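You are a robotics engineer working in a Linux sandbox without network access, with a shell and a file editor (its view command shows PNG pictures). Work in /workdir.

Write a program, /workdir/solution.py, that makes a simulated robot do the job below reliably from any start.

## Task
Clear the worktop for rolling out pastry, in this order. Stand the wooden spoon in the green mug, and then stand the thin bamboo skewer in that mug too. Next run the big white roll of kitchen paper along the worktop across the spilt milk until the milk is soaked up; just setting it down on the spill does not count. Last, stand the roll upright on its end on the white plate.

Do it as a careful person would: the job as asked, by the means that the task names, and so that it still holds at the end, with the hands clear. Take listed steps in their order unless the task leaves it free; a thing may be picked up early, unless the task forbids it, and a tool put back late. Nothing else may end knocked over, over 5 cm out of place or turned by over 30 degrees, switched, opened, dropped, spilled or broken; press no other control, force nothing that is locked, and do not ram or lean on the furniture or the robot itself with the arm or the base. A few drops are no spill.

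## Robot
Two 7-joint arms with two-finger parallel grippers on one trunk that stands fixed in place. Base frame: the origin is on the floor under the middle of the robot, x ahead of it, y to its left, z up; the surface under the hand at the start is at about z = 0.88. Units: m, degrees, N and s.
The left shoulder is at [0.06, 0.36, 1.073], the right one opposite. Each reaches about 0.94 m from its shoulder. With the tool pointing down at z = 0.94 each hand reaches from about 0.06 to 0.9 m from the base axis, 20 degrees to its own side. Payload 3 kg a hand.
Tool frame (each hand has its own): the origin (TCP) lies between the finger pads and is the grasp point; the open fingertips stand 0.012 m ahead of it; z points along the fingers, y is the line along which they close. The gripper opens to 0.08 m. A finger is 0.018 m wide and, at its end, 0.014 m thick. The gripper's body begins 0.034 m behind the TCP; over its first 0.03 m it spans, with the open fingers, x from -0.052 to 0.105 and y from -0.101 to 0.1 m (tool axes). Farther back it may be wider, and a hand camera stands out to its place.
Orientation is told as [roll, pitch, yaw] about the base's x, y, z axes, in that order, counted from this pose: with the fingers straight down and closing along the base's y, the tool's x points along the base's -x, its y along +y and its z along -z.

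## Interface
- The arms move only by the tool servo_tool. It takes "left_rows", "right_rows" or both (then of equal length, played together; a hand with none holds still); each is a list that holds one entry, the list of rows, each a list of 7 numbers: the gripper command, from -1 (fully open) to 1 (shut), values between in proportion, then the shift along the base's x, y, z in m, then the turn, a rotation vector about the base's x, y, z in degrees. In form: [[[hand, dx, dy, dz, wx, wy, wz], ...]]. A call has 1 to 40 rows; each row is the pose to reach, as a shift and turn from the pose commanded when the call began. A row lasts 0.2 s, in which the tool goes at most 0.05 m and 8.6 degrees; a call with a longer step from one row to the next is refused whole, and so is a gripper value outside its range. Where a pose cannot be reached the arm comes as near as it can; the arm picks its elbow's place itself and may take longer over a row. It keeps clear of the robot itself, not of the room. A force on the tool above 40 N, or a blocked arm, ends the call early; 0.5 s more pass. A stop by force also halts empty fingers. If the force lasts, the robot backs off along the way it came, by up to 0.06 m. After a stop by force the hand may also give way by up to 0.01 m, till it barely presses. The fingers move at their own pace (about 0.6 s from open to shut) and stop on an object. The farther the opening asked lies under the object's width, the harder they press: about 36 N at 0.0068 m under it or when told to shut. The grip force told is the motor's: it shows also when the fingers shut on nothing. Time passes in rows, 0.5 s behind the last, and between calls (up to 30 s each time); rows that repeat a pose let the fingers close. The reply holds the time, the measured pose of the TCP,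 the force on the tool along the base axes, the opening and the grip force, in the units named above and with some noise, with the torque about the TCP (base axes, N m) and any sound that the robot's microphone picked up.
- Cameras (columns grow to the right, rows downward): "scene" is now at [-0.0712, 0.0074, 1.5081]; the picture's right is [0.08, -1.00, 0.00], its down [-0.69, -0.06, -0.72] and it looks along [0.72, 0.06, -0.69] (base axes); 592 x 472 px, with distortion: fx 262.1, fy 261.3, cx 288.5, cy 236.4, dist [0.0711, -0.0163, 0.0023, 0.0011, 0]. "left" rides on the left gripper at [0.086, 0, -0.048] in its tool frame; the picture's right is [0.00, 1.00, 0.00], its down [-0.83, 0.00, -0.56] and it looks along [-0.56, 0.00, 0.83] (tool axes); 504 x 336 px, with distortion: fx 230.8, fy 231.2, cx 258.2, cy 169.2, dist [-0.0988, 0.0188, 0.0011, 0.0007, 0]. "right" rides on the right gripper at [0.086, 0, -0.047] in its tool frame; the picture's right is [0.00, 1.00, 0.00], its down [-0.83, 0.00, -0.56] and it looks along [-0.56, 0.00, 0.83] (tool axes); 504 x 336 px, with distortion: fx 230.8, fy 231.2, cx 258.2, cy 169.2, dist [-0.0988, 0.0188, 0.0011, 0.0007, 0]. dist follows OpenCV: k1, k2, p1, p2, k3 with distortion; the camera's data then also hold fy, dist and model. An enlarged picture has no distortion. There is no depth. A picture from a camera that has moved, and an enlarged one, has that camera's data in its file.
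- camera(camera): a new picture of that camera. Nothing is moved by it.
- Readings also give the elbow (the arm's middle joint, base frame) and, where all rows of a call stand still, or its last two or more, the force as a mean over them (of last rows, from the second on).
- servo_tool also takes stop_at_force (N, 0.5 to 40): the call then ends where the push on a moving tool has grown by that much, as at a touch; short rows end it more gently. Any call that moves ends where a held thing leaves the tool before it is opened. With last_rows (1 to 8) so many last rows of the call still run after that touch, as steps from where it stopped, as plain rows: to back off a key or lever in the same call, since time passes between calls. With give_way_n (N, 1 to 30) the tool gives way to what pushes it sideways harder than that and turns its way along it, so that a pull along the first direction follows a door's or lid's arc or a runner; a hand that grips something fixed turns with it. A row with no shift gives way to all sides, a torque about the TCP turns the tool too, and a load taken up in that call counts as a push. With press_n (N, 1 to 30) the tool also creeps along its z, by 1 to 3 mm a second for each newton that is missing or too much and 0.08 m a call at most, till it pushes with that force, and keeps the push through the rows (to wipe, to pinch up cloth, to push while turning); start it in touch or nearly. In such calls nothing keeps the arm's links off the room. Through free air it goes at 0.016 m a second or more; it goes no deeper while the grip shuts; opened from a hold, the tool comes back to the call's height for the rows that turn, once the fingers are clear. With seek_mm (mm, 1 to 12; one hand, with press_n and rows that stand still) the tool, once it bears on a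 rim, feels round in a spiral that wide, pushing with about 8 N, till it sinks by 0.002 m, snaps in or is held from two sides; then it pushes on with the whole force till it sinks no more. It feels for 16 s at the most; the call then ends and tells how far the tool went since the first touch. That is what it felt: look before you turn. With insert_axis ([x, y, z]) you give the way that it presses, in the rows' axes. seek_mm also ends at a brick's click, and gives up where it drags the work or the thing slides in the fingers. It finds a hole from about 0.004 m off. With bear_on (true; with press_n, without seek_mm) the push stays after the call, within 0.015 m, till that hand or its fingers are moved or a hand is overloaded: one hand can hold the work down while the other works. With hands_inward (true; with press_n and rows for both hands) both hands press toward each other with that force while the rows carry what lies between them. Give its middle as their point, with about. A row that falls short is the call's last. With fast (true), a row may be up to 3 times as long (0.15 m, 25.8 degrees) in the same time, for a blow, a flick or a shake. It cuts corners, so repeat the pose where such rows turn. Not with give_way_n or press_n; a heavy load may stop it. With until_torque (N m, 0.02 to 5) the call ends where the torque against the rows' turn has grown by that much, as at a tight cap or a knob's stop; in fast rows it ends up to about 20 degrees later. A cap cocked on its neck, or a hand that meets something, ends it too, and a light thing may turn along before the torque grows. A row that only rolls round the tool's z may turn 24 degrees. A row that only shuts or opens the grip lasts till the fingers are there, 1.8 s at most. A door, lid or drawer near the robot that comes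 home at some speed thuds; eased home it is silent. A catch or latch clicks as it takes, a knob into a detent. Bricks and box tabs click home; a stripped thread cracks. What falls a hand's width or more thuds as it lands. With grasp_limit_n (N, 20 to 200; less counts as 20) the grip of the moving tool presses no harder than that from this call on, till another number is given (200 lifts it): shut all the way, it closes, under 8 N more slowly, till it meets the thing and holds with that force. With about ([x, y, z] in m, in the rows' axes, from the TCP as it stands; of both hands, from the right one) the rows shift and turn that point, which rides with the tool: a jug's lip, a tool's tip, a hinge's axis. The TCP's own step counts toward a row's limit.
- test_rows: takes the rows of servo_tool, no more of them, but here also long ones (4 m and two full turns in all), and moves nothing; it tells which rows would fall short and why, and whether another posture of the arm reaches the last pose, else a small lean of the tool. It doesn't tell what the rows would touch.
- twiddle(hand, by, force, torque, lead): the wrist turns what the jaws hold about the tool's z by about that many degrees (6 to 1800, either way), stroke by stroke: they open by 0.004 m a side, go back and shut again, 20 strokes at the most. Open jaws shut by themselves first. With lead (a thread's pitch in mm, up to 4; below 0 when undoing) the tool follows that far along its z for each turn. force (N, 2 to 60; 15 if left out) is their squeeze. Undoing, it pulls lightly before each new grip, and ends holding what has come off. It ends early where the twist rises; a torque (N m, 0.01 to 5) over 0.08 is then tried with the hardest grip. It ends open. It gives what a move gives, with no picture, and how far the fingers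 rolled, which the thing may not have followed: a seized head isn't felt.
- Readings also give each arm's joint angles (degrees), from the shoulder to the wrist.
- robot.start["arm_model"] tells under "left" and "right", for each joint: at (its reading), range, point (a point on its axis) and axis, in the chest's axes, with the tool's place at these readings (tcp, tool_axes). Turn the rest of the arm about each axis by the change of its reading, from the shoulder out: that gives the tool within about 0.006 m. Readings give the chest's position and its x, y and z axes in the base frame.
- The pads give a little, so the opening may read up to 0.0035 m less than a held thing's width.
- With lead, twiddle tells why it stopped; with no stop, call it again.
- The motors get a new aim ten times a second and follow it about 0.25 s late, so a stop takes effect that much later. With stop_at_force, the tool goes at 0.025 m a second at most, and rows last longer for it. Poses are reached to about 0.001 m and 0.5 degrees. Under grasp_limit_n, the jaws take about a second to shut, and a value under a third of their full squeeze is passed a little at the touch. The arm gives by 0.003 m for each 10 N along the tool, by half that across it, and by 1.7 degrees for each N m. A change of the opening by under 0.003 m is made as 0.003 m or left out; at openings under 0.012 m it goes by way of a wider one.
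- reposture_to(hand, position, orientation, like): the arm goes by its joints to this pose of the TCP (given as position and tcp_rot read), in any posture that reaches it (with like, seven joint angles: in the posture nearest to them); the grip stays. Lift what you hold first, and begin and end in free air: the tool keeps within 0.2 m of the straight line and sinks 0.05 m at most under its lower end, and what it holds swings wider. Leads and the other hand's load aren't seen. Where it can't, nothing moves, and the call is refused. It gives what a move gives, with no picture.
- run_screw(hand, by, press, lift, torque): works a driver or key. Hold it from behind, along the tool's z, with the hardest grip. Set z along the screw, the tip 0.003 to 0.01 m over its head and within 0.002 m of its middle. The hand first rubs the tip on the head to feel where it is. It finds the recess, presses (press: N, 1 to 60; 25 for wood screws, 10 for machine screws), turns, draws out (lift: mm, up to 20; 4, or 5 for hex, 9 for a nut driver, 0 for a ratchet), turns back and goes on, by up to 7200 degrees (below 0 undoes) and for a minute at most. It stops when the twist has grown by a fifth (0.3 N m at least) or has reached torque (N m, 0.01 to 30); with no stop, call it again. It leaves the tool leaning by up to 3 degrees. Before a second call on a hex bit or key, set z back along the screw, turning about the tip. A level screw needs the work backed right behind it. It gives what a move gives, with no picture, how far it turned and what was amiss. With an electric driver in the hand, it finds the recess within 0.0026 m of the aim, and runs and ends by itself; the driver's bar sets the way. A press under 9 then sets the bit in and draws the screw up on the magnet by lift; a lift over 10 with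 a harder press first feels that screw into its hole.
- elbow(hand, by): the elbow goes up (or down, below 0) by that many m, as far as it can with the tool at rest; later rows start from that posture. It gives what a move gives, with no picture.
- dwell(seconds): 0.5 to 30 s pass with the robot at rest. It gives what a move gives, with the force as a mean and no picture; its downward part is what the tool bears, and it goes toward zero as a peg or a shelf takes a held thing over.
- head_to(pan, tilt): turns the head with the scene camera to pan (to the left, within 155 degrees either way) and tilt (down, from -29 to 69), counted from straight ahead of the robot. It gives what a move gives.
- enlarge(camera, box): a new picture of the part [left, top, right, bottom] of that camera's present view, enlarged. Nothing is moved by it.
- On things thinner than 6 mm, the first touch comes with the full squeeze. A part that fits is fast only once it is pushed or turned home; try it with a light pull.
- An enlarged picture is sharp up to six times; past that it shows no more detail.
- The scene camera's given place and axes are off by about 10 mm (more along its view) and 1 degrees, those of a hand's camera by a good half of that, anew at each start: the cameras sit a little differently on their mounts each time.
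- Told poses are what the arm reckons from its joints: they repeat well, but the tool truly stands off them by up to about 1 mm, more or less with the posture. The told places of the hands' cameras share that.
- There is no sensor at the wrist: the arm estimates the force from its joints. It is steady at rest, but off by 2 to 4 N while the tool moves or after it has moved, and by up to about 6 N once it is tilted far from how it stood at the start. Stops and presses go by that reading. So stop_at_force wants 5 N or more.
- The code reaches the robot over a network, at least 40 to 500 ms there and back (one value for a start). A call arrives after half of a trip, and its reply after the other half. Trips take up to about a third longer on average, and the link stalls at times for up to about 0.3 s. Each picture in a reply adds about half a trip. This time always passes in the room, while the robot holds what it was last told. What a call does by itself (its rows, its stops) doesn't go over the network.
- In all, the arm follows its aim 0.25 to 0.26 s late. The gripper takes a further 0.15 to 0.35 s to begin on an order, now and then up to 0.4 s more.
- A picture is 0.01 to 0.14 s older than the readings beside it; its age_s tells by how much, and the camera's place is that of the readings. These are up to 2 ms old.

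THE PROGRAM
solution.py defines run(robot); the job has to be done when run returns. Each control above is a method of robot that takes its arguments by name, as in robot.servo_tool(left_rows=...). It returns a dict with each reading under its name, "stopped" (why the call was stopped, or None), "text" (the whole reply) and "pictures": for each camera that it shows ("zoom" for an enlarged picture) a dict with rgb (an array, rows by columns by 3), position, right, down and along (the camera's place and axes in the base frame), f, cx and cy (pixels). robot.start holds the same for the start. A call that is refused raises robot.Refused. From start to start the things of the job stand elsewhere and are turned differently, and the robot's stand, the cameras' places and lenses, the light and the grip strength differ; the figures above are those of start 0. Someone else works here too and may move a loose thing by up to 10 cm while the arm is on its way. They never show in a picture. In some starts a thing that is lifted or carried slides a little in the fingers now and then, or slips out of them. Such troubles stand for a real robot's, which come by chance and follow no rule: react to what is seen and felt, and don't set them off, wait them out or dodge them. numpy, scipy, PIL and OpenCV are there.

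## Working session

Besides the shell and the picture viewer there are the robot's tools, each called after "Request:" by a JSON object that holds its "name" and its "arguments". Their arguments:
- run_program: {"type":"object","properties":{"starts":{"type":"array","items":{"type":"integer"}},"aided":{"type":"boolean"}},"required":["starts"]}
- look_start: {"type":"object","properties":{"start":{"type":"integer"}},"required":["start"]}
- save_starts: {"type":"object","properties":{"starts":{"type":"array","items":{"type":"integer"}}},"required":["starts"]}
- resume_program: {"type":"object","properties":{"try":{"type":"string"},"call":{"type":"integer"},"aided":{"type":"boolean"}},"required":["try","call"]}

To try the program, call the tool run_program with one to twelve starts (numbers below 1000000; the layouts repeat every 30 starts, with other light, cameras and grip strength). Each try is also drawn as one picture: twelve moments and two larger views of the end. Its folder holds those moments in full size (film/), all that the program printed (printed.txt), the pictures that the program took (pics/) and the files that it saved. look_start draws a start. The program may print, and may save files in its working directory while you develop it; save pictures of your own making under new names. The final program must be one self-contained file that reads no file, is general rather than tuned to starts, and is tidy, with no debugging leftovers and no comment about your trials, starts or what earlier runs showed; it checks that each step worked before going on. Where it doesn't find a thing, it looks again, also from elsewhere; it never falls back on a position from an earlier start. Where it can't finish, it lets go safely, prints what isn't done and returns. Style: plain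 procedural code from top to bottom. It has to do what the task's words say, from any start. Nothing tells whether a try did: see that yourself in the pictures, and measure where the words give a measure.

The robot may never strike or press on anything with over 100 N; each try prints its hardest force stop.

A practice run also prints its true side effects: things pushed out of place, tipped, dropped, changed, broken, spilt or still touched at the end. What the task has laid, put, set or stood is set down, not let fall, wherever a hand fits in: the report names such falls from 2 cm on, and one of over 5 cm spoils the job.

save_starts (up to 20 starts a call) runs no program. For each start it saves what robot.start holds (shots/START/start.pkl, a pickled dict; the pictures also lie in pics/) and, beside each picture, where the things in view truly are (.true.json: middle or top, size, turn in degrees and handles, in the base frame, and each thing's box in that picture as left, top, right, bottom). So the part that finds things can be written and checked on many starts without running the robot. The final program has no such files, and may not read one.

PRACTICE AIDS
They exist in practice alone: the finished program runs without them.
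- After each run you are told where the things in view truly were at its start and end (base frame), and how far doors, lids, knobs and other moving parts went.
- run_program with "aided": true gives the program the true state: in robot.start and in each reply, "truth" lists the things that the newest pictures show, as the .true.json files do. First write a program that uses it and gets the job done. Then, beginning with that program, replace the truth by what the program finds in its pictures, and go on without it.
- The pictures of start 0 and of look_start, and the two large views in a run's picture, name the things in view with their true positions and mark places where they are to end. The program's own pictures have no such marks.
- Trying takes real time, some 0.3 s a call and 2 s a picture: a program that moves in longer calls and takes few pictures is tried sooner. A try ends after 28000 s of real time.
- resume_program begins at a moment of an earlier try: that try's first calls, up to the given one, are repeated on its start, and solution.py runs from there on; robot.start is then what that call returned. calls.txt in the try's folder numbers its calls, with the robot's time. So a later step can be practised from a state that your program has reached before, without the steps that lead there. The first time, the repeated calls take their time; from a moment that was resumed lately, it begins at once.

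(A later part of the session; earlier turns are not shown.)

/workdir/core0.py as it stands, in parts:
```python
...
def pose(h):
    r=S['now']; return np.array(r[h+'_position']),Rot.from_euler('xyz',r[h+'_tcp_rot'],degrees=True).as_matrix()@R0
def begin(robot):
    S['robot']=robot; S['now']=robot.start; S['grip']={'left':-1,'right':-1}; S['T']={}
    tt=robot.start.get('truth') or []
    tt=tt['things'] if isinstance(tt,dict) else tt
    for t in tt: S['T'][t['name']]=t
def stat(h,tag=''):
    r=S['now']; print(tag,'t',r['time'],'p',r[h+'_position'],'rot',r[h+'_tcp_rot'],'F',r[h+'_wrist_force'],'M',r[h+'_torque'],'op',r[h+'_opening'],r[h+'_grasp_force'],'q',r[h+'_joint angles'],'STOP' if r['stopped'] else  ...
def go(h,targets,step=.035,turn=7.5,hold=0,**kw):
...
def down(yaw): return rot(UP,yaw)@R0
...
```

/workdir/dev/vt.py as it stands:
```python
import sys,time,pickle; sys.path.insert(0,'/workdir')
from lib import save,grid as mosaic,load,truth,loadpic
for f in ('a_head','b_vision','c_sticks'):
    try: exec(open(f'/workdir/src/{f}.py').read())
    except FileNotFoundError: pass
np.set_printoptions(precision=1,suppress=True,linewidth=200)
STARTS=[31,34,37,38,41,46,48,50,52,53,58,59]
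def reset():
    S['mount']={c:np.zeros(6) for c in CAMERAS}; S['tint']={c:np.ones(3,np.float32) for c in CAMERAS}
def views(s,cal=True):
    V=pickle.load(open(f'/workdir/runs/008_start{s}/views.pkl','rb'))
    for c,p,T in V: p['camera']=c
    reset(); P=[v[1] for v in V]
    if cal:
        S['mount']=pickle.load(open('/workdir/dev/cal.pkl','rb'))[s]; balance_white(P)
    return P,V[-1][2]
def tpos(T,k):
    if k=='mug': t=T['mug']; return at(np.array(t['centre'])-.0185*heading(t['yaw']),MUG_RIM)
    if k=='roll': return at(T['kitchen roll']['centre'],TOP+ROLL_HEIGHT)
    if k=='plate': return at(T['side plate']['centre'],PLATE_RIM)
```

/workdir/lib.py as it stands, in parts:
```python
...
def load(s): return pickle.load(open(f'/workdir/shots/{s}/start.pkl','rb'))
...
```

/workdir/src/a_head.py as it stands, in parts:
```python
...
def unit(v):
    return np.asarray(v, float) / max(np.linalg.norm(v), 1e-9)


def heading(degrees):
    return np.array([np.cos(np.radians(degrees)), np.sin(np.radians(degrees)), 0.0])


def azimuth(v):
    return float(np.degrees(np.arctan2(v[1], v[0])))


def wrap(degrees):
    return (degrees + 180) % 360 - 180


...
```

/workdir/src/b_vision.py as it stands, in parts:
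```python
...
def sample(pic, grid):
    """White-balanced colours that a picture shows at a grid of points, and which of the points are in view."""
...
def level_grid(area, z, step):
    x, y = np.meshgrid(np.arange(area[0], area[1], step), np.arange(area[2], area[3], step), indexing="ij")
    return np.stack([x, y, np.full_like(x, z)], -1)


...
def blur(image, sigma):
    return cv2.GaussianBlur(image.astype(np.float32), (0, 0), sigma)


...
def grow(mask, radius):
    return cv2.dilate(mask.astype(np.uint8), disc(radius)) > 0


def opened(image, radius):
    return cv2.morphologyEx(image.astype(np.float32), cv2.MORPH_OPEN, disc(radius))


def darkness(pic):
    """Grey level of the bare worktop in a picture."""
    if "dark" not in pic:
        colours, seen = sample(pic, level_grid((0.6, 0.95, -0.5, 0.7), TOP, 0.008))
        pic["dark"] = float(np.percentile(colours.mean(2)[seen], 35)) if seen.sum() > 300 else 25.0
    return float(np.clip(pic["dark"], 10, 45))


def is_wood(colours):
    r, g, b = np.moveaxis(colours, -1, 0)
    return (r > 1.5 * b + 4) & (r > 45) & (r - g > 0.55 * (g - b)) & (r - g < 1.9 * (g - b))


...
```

View /tmp/m.png

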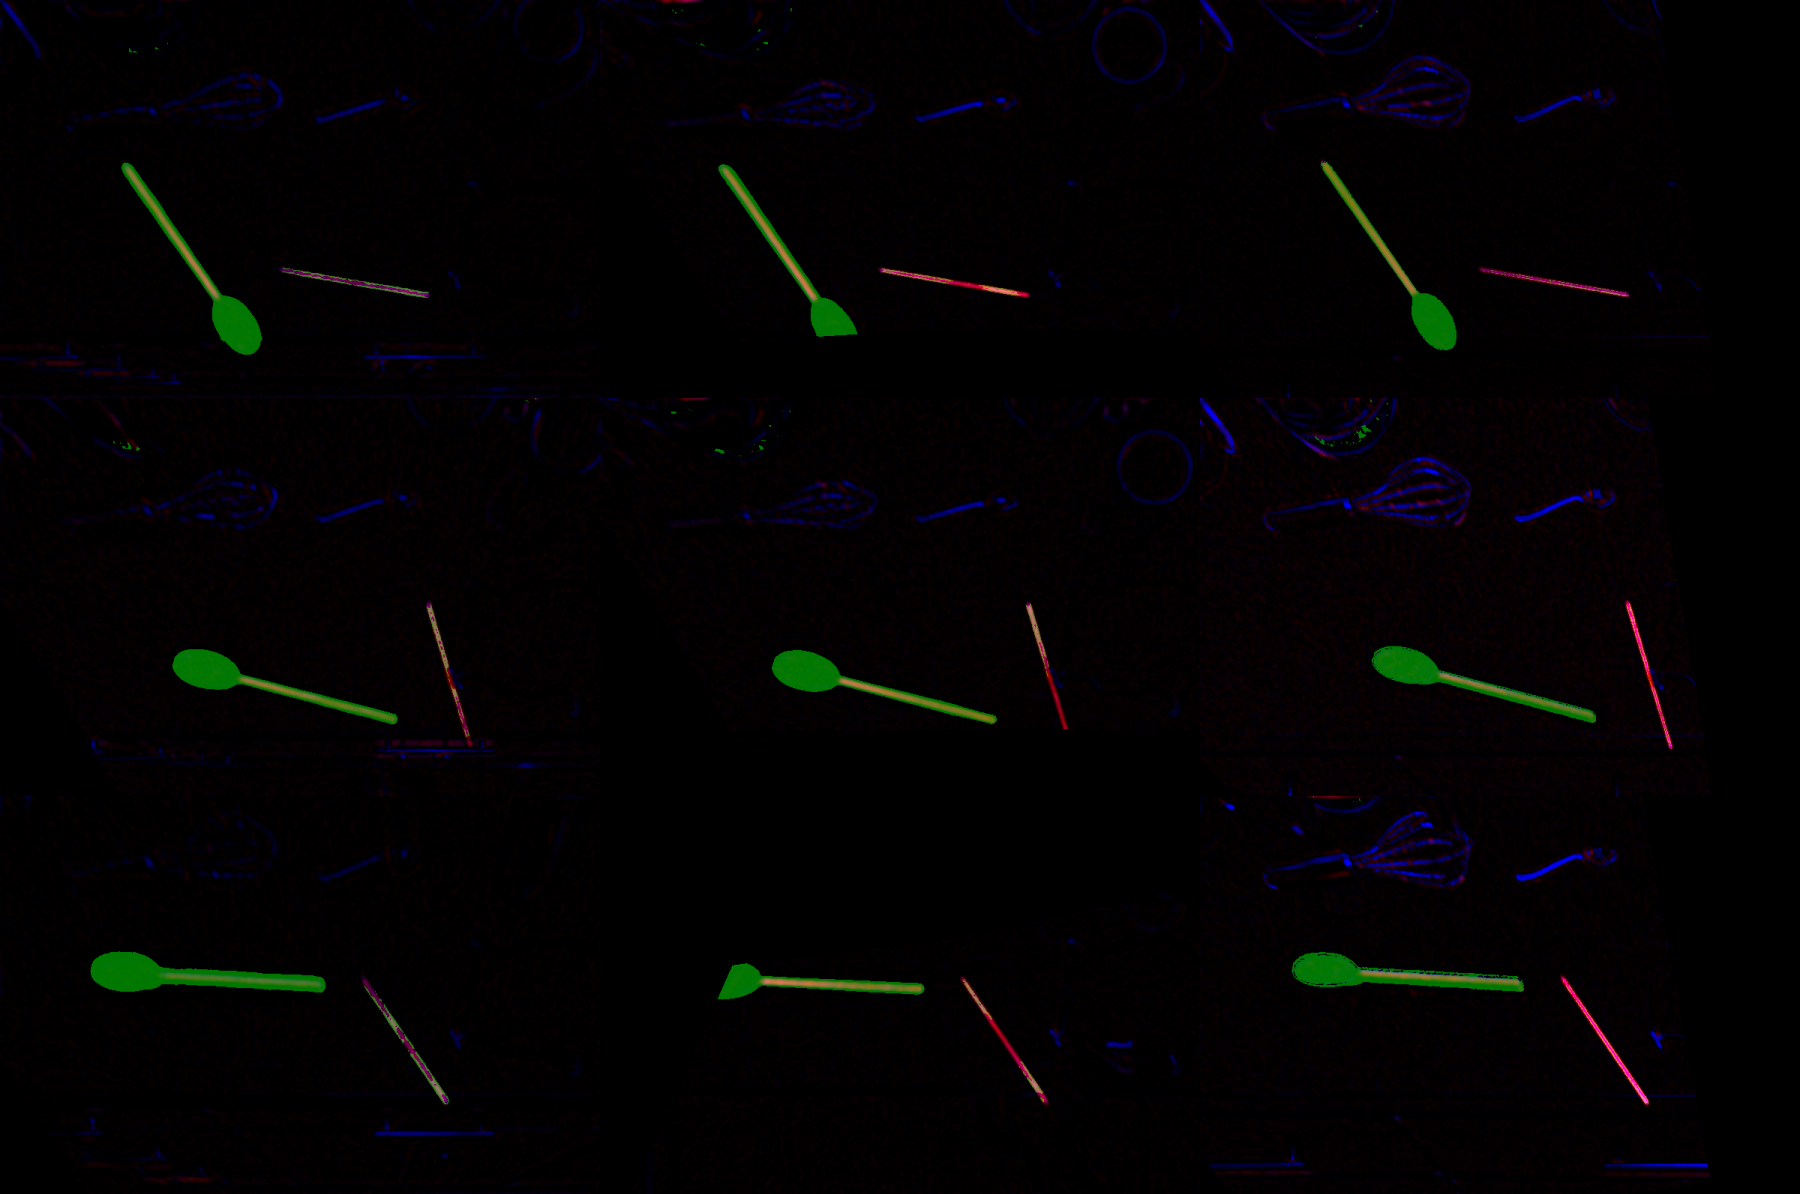

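```bash
cd /workdir; cat > src/c_sticks.py <<'E'
# ---------------------------------------------------------------- the spoon and the skewer in pictures

def stick_marks(pic, colours, seen, thing):
    """Cells (about a millimetre each) that show the spoon or the skewer, and cells that could show it."""
    warmth = blur(colours[..., 0] - colours[..., 2], 1)
    spoon = seen & is_wood(colours) & (opened(warmth, 3) > darkness(pic))
    if thing == "spoon":
        return spoon, seen
    seen = seen & ~grow(opened(spoon, 4), 3)
    return seen & (warmth - opened(warmth, 5) > 8), seen


def longest_line(marks, length, through=None):
    """Middle and direction of the best marked stretch of this length, in cells."""
    cells = np.argwhere(marks).astype(float)
    size = int(np.hypot(*marks.shape)) + 10
    best = (-1, None, None)
    for angle in np.arange(0, 180, 1.0):
        along, across = heading(angle)[:2], heading(angle + 90)[:2]
        filled = np.zeros((2 * size // 3 + 1, 2 * size // 8 + 1), np.float32)
        filled[((cells @ across + size) / 3).astype(int), ((cells @ along + size) / 8).astype(int)] = 1
        run = cv2.blur(filled, (int(length / 8), 1), borderType=cv2.BORDER_CONSTANT)
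        run -= 0.5 * (np.roll(run, 11, 0) + np.roll(run, -11, 0))
        if through is not None:
            run[np.abs(np.arange(len(run)) * 3 + 1.5 - size - through @ across) > 14] = -1
        i, j = np.unravel_index(run.argmax(), run.shape)
        if run[i, j] > best[0]:
            best = (run[i, j], (i * 3 + 1.5 - size) * across + (j * 8 + 4 - size) * along, along)
    return best[1:]


def see_stick(pic, thing, grid, hidden=None, through=None):
    """The two ends of a stick that lies in the plane of a millimetre grid (a spoon's bowl last), and how much shows."""
    colours, seen = sample(pic, grid)
    marks, seen = stick_marks(pic, colours, seen if hidden is None else seen & ~hidden, thing)
    length = int(LENGTH[thing] * 1000)
    if marks.sum() < 100:
        return None, 0.0
    middle, along = longest_line(marks, length, through)
    cells = np.argwhere(marks).astype(float)
    for band in (30, 27, 27) if thing == "spoon" else (5, 4, 3):
        offsets = cells - middle
        near = cells[(np.abs(offsets @ along) < 0.6 * length) & (np.abs(offsets @ [-along[1], along[0]]) < band)]
        if len(near) < 50:
            return None, 0.0
        along = np.linalg.eigh(np.cov(near.T))[1][:, 1]
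        middle = near.mean(0) + along * ((middle - near.mean(0)) @ along)
    steps, sides = np.arange(-length, length + 1), np.arange(-30, 31)
    strip = (middle + steps[:, None, None] * along + sides[None, :, None] * np.array([-along[1], along[0]])).astype(np.float32)
    marks, seen = [cv2.remap(m.astype(np.uint8), strip[..., 1], strip[..., 0], cv2.INTER_NEAREST) for m in (marks, seen)]
    hit, known = marks[:, 28:33].any(1), seen[:, 26:35].all(1)
    score = np.convolve(np.where(hit, 1.0, -0.5 * known), np.ones(length), "valid")
    first = int(np.flatnonzero(score > score.max() - 0.75).mean())
    ends = middle + np.outer(steps[[first, first + length - 1]], along)
    if thing == "spoon":
        bulge = ((marks.sum(1) - 28.0) * known)[first:first + length]
        if bulge[15:60].sum() > bulge[-60:-15].sum():
            ends = ends[::-1]
    ends = grid[0, 0] + ends[:, :1] * (grid[1, 0] - grid[0, 0]) + ends[:, 1:] * (grid[0, 1] - grid[0, 0])
    return ends, score.max() / length


def find_lying(pics, thing, area=WORK_AREA):
    """The ends of a stick that lies on the worktop, from the picture that shows it best, or None."""
    grid = level_grid(area, TOP + (0.007 if thing == "spoon" else 0.002), 0.001)
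    best, merit = None, 0.0
    for pic in pics:
        ends, share = see_stick(pic, thing, grid)
        if share > 0.62:
            sight = unit(eye(pic)[0] - ends.mean(0))
            if share + 0.2 * sight[2] > merit:
                best, merit = ends, share + 0.2 * sight[2]
    return best


E
cat > dev/t3.py <<'E'
exec(open('/workdir/dev/vt.py').read())
for s in STARTS:
    P,T=views(s)
    for k,n in (('spoon','wooden spoon'),('skewer','bamboo skewer')):
        t=T[n]; g=np.array(t['centre']); d=heading(t['yaw']); o=[]; t0=time.time()
        G=level_grid(WORK_AREA, TOP + (0.007 if k == "spoon" else 0.002), 0.001)
        for i,p in enumerate(P):
            e,q=see_stick(p,k,G)
            if q>.3:
                c=e.mean(0)-g; a=wrap(azimuth(e[1]-e[0])-t['yaw']); 
                if k=='skewer': a=wrap(2*a)/2
                o.append('%d:%.0f,%.0f,%.0f(%d)'%(i,c@d*1e3,c@heading(t['yaw']+90)*1e3,a,q*10) if np.hypot(*c[:2])<.06 else '%d:BAD(%d)'%(i,q*10))
        print(s,k,' '.join(o))
print(time.time()-t0)
import pickle; m=load(0)['arm_model']['left']; print({k:np.round(v,3).tolist() for k,v in m.items()})
E
python3 dev/t3.py
cat > e7.py <<'E'
def run(robot):
    begin(robot)
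    def test(h,targets):
        p,R=pose(h); rows=[[-1,*map(float,np.array(P)-p),*map(float,Rot.from_matrix(Q@R.T).as_rotvec(degrees=True))] for P,Q in targets]
        r=robot.test_rows(**{h+'_rows':[rows]}); return r
    r=test('left',[([.7,.45,.95],down(a)) for a in range(0,180,10)]); print({k:v for k,v in r.items() if k not in('pictures','truth')})
    r=test('left',[([.7,.45,.95],down(-a)) for a in range(0,260,10)]); print(r['text'])
    r=test('left',[([.7,.45,.95],down(0))]); print(r['text'])
    go('left',[([.66,.45,1.0],down(90))]); stat('left')
    for a in (110,120,130,140,150):
        r=go('left',[([.66,.45,1.0],down(a))],hold=2); stat('left')
    print(r['text'])
    r=go('left',[([.66,.45,1.0],down(90))],hold=2); stat('left')
    r=go('left',[([.66,.45,1.2],down(0)),([.95,.45,1.2],down(0))],hold=2); stat('left'); print(r['text'])
    r=go('left',[([.66,.45,1.2],down(0))],hold=2); stat('left')
E
cat core0.py e7.py > solution.py
```

```text
31 spoon 0:-4,-0,-0(10) 1:BAD(3) 2:1,-1,-0(9) 3:-5,-0,-0(10) 4:BAD(3) 5:BAD(3) 6:BAD(3) 7:-42,-1,179(5) 8:-5,-3,-1(7) 9:BAD(4) 10:-7,-1,0(9) 11:-3,-2,-1(10) 12:-6,0,0(7) 14:1,-1,-1(10)
31 skewer 0:-0,-1,0(9) 3:1,-1,0(10) 4:0,-1,0(5) 5:-2,-1,-0(4) 8:-14,-0,0(3) 9:-36,-0,0(3) 10:1,-1,0(10) 11:-0,-0,0(10) 12:3,-1,0(5) 13:-1,-1,-0(6) 14:-0,-1,0(10)
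34 spoon 0:3,-1,-1(10) 1:BAD(4) 2:8,-1,-2(9) 3:3,-1,-2(10) 4:BAD(4) 5:BAD(3) 7:8,-1,-1(10) 8:8,-0,-1(10) 9:10,-1,-1(10) 10:3,-0,-1(10) 11:5,1,-0(10) 12:2,0,-0(10) 14:4,1,0(10)
34 skewer 0:-4,0,0(8) 3:-0,0,-0(8) 4:-16,0,-0(5) 5:-11,0,0(8) 8:-1,0,0(9) 10:-1,1,0(10) 11:-1,0,0(10) 12:-0,0,0(10) 13:-2,1,0(10) 14:-0,-0,0(10)
37 spoon 0:1,1,1(10) 1:1,2,0(6) 2:2,3,1(9) 3:-0,2,1(10) 4:BAD(4) 5:BAD(3) 7:-2,1,0(10) 8:0,1,0(8) 9:BAD(3) 10:-1,1,1(10) 11:-2,1,0(10) 12:1,1,1(10) 14:-1,0,0(10)
37 skewer 0:0,0,-0(9) 1:-2,-0,-0(10) 3:-1,0,-1(10) 4:-1,0,-1(9) 5:1,0,-0(8) 7:-2,0,-0(8) 8:-2,0,-0(9) 9:-9,-0,-0(6) 10:-1,0,-0(10) 11:0,0,-0(10) 12:-2,0,0(6) 13:-1,-0,-0(10) 14:0,0,-0(10)
38 spoon 0:2,-1,-1(10) 1:BAD(4) 2:7,-0,-3(9) 3:1,-1,-1(10) 4:BAD(3) 5:BAD(4) 7:4,-1,-0(10) 8:-3,1,0(5) 9:BAD(4) 10:2,-0,-0(10) 11:4,0,-0(10) 12:3,-0,-0(10) 14:-2,1,1(8)
38 skewer 0:-2,-1,0(9) 1:-0,-0,0(9) 3:-1,-1,-0(10) 4:0,-1,-0(10) 5:0,-1,0(10) 10:-0,-1,0(9) 11:0,-1,0(10) 12:1,-1,0(7) 13:0,-0,0(10) 14:-1,-0,0(10)
41 spoon 0:1,0,1(10) 1:BAD(3) 2:3,1,2(9) 3:0,2,1(9) 4:0,2,2(5) 5:BAD(3) 7:1,0,0(9) 8:0,-0,0(9) 9:2,1,0(9) 10:-0,0,1(10) 11:-0,-0,0(10) 12:2,1,1(10) 13:16,0,1(4) 14:1,-0,0(10)
41 skewer 0:-0,-1,1(10) 1:-2,-0,0(9) 3:-0,-0,0(10) 4:-0,-0,1(10) 5:-1,-0,1(9) 8:-1,-0,0(5) 10:-0,-1,1(10) 11:-0,-0,1(10) 12:4,-0,0(8) 13:-0,-1,1(10) 14:-0,-1,1(10)
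46 spoon 0:2,0,-0(10) 1:-2,-2,-2(8) 2:4,-0,-3(9) 3:3,-1,-1(10) 4:-1,-1,-0(7) 5:-3,-1,-1(8) 7:2,-0,-0(10) 8:-0,-2,-3(5) 9:BAD(4) 10:2,-0,-0(10) 11:3,0,-0(10) 12:1,-1,-1(10) 13:-1,0,0(6) 14:-27,3,2(3)
46 skewer 0:-2,-0,-0(9) 1:-4,0,-0(6) 3:-2,-0,-0(10) 4:-0,-0,-0(6) 5:-0,-0,-0(6) 8:-3,-0,-0(9) 10:-1,-0,-0(9) 11:-1,-1,-0(10) 12:-1,-0,-0(10) 13:0,-0,-0(7) 14:-1,-0,-0(10)
48 spoon 0:2,1,-0(10) 1:-1,0,-1(6) 2:2,0,-2(9) 3:4,-0,-1(10) 4:-0,0,-1(7) 5:-2,1,-0(6) 7:7,1,-0(10) 8:5,1,0(10) 9:BAD(3) 10:2,1,-0(10) 11:4,1,0(10) 12:-0,1,-0(10) 13:-2,1,0(6) 14:1,1,0(10)
48 skewer 0:-1,2,1(10) 3:-1,1,0(10) 10:-1,1,0(10) 11:-3,1,0(7) 12:1,1,1(7) 14:-0,1,0(10)
50 spoon 0:1,1,0(10) 1:-1,1,0(8) 2:3,-0,3(8) 3:1,2,0(9) 4:0,2,1(8) 5:-2,1,0(7) 7:2,1,0(9) 8:-18,-0,-1(8) 9:BAD(4) 10:-0,1,0(10) 11:-1,1,-0(10) 12:3,1,0(10) 13:2,-0,0(6) 14:1,-0,-0(10)
50 skewer 0:-2,-0,0(10) 3:-1,-0,0(10) 4:-5,-1,0(4) 10:-1,0,0(10) 11:-2,-0,0(9) 12:-0,-0,0(8) 13:-13,-0,-0(3) 14:-1,0,0(10)
52 spoon 0:2,-0,1(10) 1:BAD(3) 2:1,0,1(9) 3:0,1,1(9) 4:BAD(3) 5:BAD(3) 7:3,0,0(8) 8:-0,-1,1(9) 9:BAD(4) 10:-1,-1,1(10) 11:-2,-1,0(10) 12:1,-0,1(10) 14:1,-1,0(10)
52 skewer 0:-31,-2,0(4) 1:4,-1,0(4) 3:-0,-1,0(9) 4:-0,-1,0(10) 5:1,-1,0(9) 8:-1,-1,1(9) 10:-0,-1,0(10) 11:-0,-1,1(10) 12:0,-1,1(10) 13:-0,-2,0(10) 14:0,-1,1(9)
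53 spoon 0:-1,1,0(10) 1:BAD(3) 2:17,1,1(5) 3:-2,1,0(10) 4:BAD(3) 5:BAD(3) 6:BAD(3) 7:-32,2,-1(5) 8:-6,0,-2(7) 9:37,-0,-2(6) 10:-1,-0,-0(10) 11:1,-1,-0(9) 12:-4,1,1(8) 14:1,-0,-1(7)
53 skewer 0:-1,0,0(9) 1:-3,-0,0(8) 2:BAD(4) 3:1,0,0(10) 4:-3,-0,-0(9) 5:0,0,0(9) 10:-1,-0,0(10) 11:0,0,0(10) 12:-1,0,0(10) 13:0,-0,0(9) 14:-1,-0,0(9)
58 spoon 0:-1,1,1(10) 2:2,3,1(9) 3:-0,3,2(9) 6:BAD(3) 7:6,2,1(8) 8:13,2,-0(3) 9:BAD(3) 10:-2,1,1(10) 11:-3,0,1(10) 12:0,1,1(10) 14:1,-3,2(5)
58 skewer 0:-1,0,0(10) 3:-2,1,-0(10) 4:14,1,-0(3) 10:-1,0,0(10) 11:0,0,0(10) 12:-1,0,0(10) 14:0,0,0(10)
59 spoon 0:1,2,0(10) 1:BAD(3) 2:2,0,-1(9) 3:1,1,-0(10) 4:BAD(3) 5:BAD(3) 6:BAD(3) 7:BAD(3) 8:4,3,1(10) 9:3,3,1(10) 10:1,2,0(10) 11:4,3,1(10) 12:3,1,1(5) 14:1,3,1(10)
59 skewer 0:-2,-0,-1(9) 1:-2,-0,-0(9) 3:-1,-0,-1(10) 4:-1,-0,-1(10) 5:-0,-1,-0(9) 10:-2,-0,-1(8) 11:-1,-1,-1(10) 12:-2,-0,-1(4) 13:1,-1,-0(10) 14:0,0,-0(10)
3.157787322998047Traceback (most recent call last):
  File "/workdir/dev/t3.py", line 15, in <module>
    import pickle; m=load(0)['arm_model']['left']; print({k:np.round(v,3).tolist() for k,v in m.items()})
                                                            ~~~~~~~~^^^^^
    return _wrapfunc(a, 'round', decimals=decimals, out=out)
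    return _wrapit(obj, method, *args, **kwds)
    result = getattr(arr, method)(*args, **kwds)
numpy._core._exceptions._UFuncOutputCastingError: Cannot cast ufunc 'multiply' output from dtype('float64') to dtype('bool') with casting rule 'same_kind'
```

Request:
{"name": "run_program", "arguments": {"starts": [0], "aided": true}}

```text
start 0: the program ran to its end; ended at 22 s after 12 calls; force stops 0; side effects: none; picture: runs/009_start0/film.png
truly, at the start (base frame, m): wooden spoon middle [0.739, 0.461, 0.888], turned 98.0 degrees; mug middle [0.835, 0.082, 0.927], turned 179.0 degrees; bamboo skewer middle [0.604, 0.513, 0.882], turned -86.0 degrees; kitchen roll middle [0.632, -0.077, 0.995], turned -128.0 degrees; side plate middle [0.69, -0.3, 0.89], turned -90.0 degrees
truly, at the end (base frame, m): wooden spoon middle [0.739, 0.461, 0.888], turned 98.0 degrees; mug middle [0.835, 0.082, 0.927], turned 179.0 degrees; bamboo skewer middle [0.604, 0.513, 0.882], turned -86.0 degrees; kitchen roll middle [0.632, -0.077, 0.995], turned -128.0 degrees; side plate middle [0.69, -0.3, 0.89], turned -90.0 degrees; whisk middle [0.835, 0.56, 0.907], turned -87.0 degrees; teaspoon middle [0.85, 0.31, 0.887], turned -82.0 degrees; large glass bowl middle [0.98, 0.6, 0.932], turned -90.0 degrees
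truly, parts that move: baking cupboard drawer slides from 0 (shut) to 475 (open) mm: 0 at the start, 0 to 0 on the way, 0 at the end
, -0.2, 140.1] F [-1.7, -0.7, -0.5] M [0.04, -0.3, 0.16] op 0.08 0.1 q [37.5, 21.4, -50.1, 110.0, 19.3, 57.8, 118.8]  
 t 11.1 p [0.6601, 0.45, 0.9999] rot [-0.3, 0.0, 150.0] F [-0.8, -0.6, 0.3] M [0.08, -0.12, 0.13] op 0.08 0.1 q [52.2, 32.9, -69.1, 109.2, 34.6, 62.5, 119.0]  
time: 11.1
left_position: [0.6601, 0.45, 0.9999]
left_tcp_rot: [-0.3, 0.0, 150.0]
left_wrist_force: [-0.8, -0.6, 0.3]
left_mean force: [-1.07, -0.33, 0.24]
left_torque: [0.08, -0.12, 0.13]
left_opening: 0.08
left_grasp_force: 0.1
left_joint angles: [52.2, 32.9, -69.1, 109.2, 34.6, 62.5, 119.0]
left_elbow: [0.2408, 0.2521, 1.3231]
right_position: [0.591, -0.0918, 1.2546]
right_tcp_rot: [0.0, 0.0, 0.0]
right_wrist_force: [0.0, 0.1, 0.9]
right_mean force: [0.01, 0.18, 1.0]
right_torque: [-0.03, -0.05, 0.14]
right_opening: 0.08
right_grasp_force: 0.1
right_joint angles: [22.7, 7.6, 4.5, 81.8, -0.6, 90.5, 27.2]
right_elbow: [0.1709, -0.3059, 1.3747]
left joints allow a turn about the tool's z of: [350.0, -10.0]
chest position: [0.0001, -0.0, 1.073]
chest axes: [[1.0, 0.0, 0.0], [0.0, 1.0, 0.0], [0.0, 0.0, 1.0]]
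head pan, tilt: [4.6, 43.9]
 t 13.9 p [0.6599, 0.4501, 1.0] rot [-0.1, -0.1, 89.8] F [-2.2, -1.8, -1.4] M [0.13, -0.24, 0.08] op 0.08 0.1 q [44.9, 25.1, -59.0, 110.1, 25.1, 58.8, 64.6]  
 t 18.8 p [0.7784, 0.4495, 1.2001] rot [0.3, 0.2, 0.1] F [-0.3, -0.3, 0.5] M [0.07, -0.09, 0.09] op 0.08 0.1 q [3.7, 50.3, -37.5, 26.6, 29.1, 107.4, -12.8]  
time: 18.8
left_position: [0.7784, 0.4495, 1.2001]
left_tcp_rot: [0.3, 0.2, 0.1]
left_wrist_force: [-0.3, -0.3, 0.5]
left_torque: [0.07, -0.09, 0.09]
left_opening: 0.08
left_grasp_force: 0.1
left_joint angles: [3.7, 50.3, -37.5, 26.6, 29.1, 107.4, -12.8]
left_elbow: [0.348, 0.3918, 1.224]
left hand out of reach, approached as far as the arm can: row 16 (row 16: the arm is stretched; short by 0.01 m and 0.0 degrees)
right_position: [0.591, -0.0914, 1.2546]
right_tcp_rot: [0.0, 0.0, 0.0]
right_wrist_force: [-1.2, -0.7, 1.0]
right_torque: [0.17, -0.25, -0.11]
right_opening: 0.08
right_grasp_force: 0.0
right_joint angles: [22.7, 7.7, 4.5, 81.8, -0.6, 90.6, 27.2]
right_elbow: [0.1722, -0.3058, 1.3749]
left joints allow a turn about the tool's z of: [200.0, -130.0]
chest position: [0.0001, 0.0001, 1.073]
chest axes: [[1.0, 0.0, 0.0], [0.0, 1.0, 0.0], [0.0, 0.0, 1.0]]
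head pan, tilt: [4.6, 43.9]
 t 21.8 p [0.6595, 0.4507, 1.199] rot [0.0, 0.2, 0.1] F [-2.6, 0.7, -0.3] M [-0.1, -0.37, 0.01] op 0.08 0.0 q [36.6, 12.6, -51.1, 88.8, 9.8, 83.5, -14.9]
```

```bash
cd /workdir; head -c 5000 runs/009_start0/printed.txt; python3 -c "
from lib import *
m=load(0)['arm_model']['left']
for k,v in m.items(): print(k,v)"
```

```text
{'stopped': None, 'text': 'left hand would fall short: row 18 (row 18: joint 7 at its end (1 is at the shoulder); short by 0.0 m and 4.0 degrees; another posture of the arm reaches the last pose)', 'left hand would fall short': 'row 18 (row 18: joint 7 at its end (1 is at the shoulder); short by 0.0 m and 4.0 degrees; another posture of the arm reaches the last pose)'}
left hand would fall short: row 20 (row 20: joint 7 at its end (1 is at the shoulder); short by 0.0 m and 4.0 degrees; another posture of the arm reaches the last pose)
every row is in reach
 t 3.5 p [0.6599, 0.4501, 0.9998] rot [0.3, 0.3, 90.1] F [-1.6, -0.2, -0.3] M [0.03, -0.29, 0.12] op 0.08 0.1 q [-7.7, 14.2, -1.0, 110.6, 0.6, 55.5, 81.1]  
 t 5.2 p [0.6603, 0.4496, 1.0002] rot [-0.2, -0.2, 109.7] F [-1.9, 0.0, -1.1] M [-0.1, -0.3, 0.01] op 0.08 0.2 q [-5.5, 14.0, -3.1, 111.0, 0.6, 54.9, 100.9]  
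 t 6.6 p [0.6597, 0.4505, 0.9995] rot [-0.2, -0.2, 120.1] F [-0.3, -1.5, -0.9] M [0.06, -0.12, 0.1] op 0.08 0.1 q [-4.5, 14.0, -4.3, 111.1, 0.9, 54.8, 110.9]  
 t 8.1 p [0.6599, 0.4498, 1.0008] rot [0.0, 0.2, 130.0] F [-0.3, -0.8, -0.3] M [0.12, -0.01, 0.13] op 0.08 0.1 q [4.2, 14.3, -13.6, 111.0, 4.3, 55.1, 118.6]  
 t 9.6 p [0.6604, 0.4494, 0.9998] rot [0.3, -0.2, 140.1] F [-1.7, -0.7, -0.5] M [0.04, -0.3, 0.16] op 0.08 0.1 q [37.5, 21.4, -50.1, 110.0, 19.3, 57.8, 118.8]  
 t 11.1 p [0.6601, 0.45, 0.9999] rot [-0.3, 0.0, 150.0] F [-0.8, -0.6, 0.3] M [0.08, -0.12, 0.13] op 0.08 0.1 q [52.2, 32.9, -69.1, 109.2, 34.6, 62.5, 119.0]  
time: 11.1
left_position: [0.6601, 0.45, 0.9999]
left_tcp_rot: [-0.3, 0.0, 150.0]
left_wrist_force: [-0.8, -0.6, 0.3]
left_mean force: [-1.07, -0.33, 0.24]
left_torque: [0.08, -0.12, 0.13]
left_opening: 0.08
left_grasp_force: 0.1
left_joint angles: [52.2, 32.9, -69.1, 109.2, 34.6, 62.5, 119.0]
left_elbow: [0.2408, 0.2521, 1.3231]
right_position: [0.591, -0.0918, 1.2546]
right_tcp_rot: [0.0, 0.0, 0.0]
right_wrist_force: [0.0, 0.1, 0.9]
right_mean force: [0.01, 0.18, 1.0]
right_torque: [-0.03, -0.05, 0.14]
right_opening: 0.08
right_grasp_force: 0.1
right_joint angles: [22.7, 7.6, 4.5, 81.8, -0.6, 90.5, 27.2]
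right_elbow: [0.1709, -0.3059, 1.3747]
left joints allow a turn about the tool's z of: [350.0, -10.0]
chest position: [0.0001, -0.0, 1.073]
chest axes: [[1.0, 0.0, 0.0], [0.0, 1.0, 0.0], [0.0, 0.0, 1.0]]
head pan, tilt: [4.6, 43.9]
 t 13.9 p [0.6599, 0.4501, 1.0] rot [-0.1, -0.1, 89.8] F [-2.2, -1.8, -1.4] M [0.13, -0.24, 0.08] op 0.08 0.1 q [44.9, 25.1, -59.0, 110.1, 25.1, 58.8, 64.6]  
 t 18.8 p [0.7784, 0.4495, 1.2001] rot [0.3, 0.2, 0.1] F [-0.3, -0.3, 0.5] M [0.07, -0.09, 0.09] op 0.08 0.1 q [3.7, 50.3, -37.5, 26.6, 29.1, 107.4, -12.8]  
time: 18.8
left_position: [0.7784, 0.4495, 1.2001]
left_tcp_rot: [0.3, 0.2, 0.1]
left_wrist_force: [-0.3, -0.3, 0.5]
left_torque: [0.07, -0.09, 0.09]
left_opening: 0.08
left_grasp_force: 0.1
left_joint angles: [3.7, 50.3, -37.5, 26.6, 29.1, 107.4, -12.8]
left_elbow: [0.348, 0.3918, 1.224]
left hand out of reach, approached as far as the arm can: row 16 (row 16: the arm is stretched; short by 0.01 m and 0.0 degrees)
right_position: [0.591, -0.0914, 1.2546]
right_tcp_rot: [0.0, 0.0, 0.0]
right_wrist_force: [-1.2, -0.7, 1.0]
right_torque: [0.17, -0.25, -0.11]
right_opening: 0.08
right_grasp_force: 0.0
right_joint angles: [22.7, 7.7, 4.5, 81.8, -0.6, 90.6, 27.2]
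right_elbow: [0.1722, -0.3058, 1.3749]
left joints allow a turn about the tool's z of: [200.0, -130.0]
chest position: [0.0001, 0.0001, 1.073]
chest axes: [[1.0, 0.0, 0.0], [0.0, 1.0, 0.0], [0.0, 0.0, 1.0]]
head pan, tilt: [4.6, 43.9]
 t 21.8 p [0.6595, 0.4507, 1.199] rot [0.0, 0.2, 0.1] F [-2.6, 0.7, -0.3] M [-0.1, -0.37, 0.01] op 0.08 0.0 q [36.6, 12.6, -51.1, 88.8, 9.8, 83.5, -14.9]  
at [2.44, -26.43, 0.41, 120.8, 0.2, 85.67, 2.76]
range [[-164.0, 164.0], [-99.0, 99.0], [-164.0, 164.0], [6.0, 174.0], [-164.0, 164.0], [-33.0, 179.0], [-209.0, 119.0]]
point [[0.06, 0.36, 0.0], [0.06, 0.36, 0.0], [-0.0805, 0.366, 0.283], [-0.0068, 0.3622, 0.3197], [0.3819, 0.343, 0.3727], [0.3819, 0.343, 0.3727], [0.4697, 0.3387, 0.2656]]
axis [[0.0, 0.0, -1.0], [0.0426, 0.9991, 0.0], [0.4448, -0.019, -0.8954], [0.049, 0.9988, 0.0032], [-0.9959, 0.0487, 0.0761], [0.0488, 0.9988, -0.0003], [0.0007, 0.0003, 1.0]]
slides [False, False, False, False, False, False, False]
tcp [0.4697, 0.3386, 0.1656]
tool_axes [[-1.0, 0.0007, 0.0007], [0.0007, 1.0, -0.0003], [-0.0007, -0.0003, -1.0]]
```

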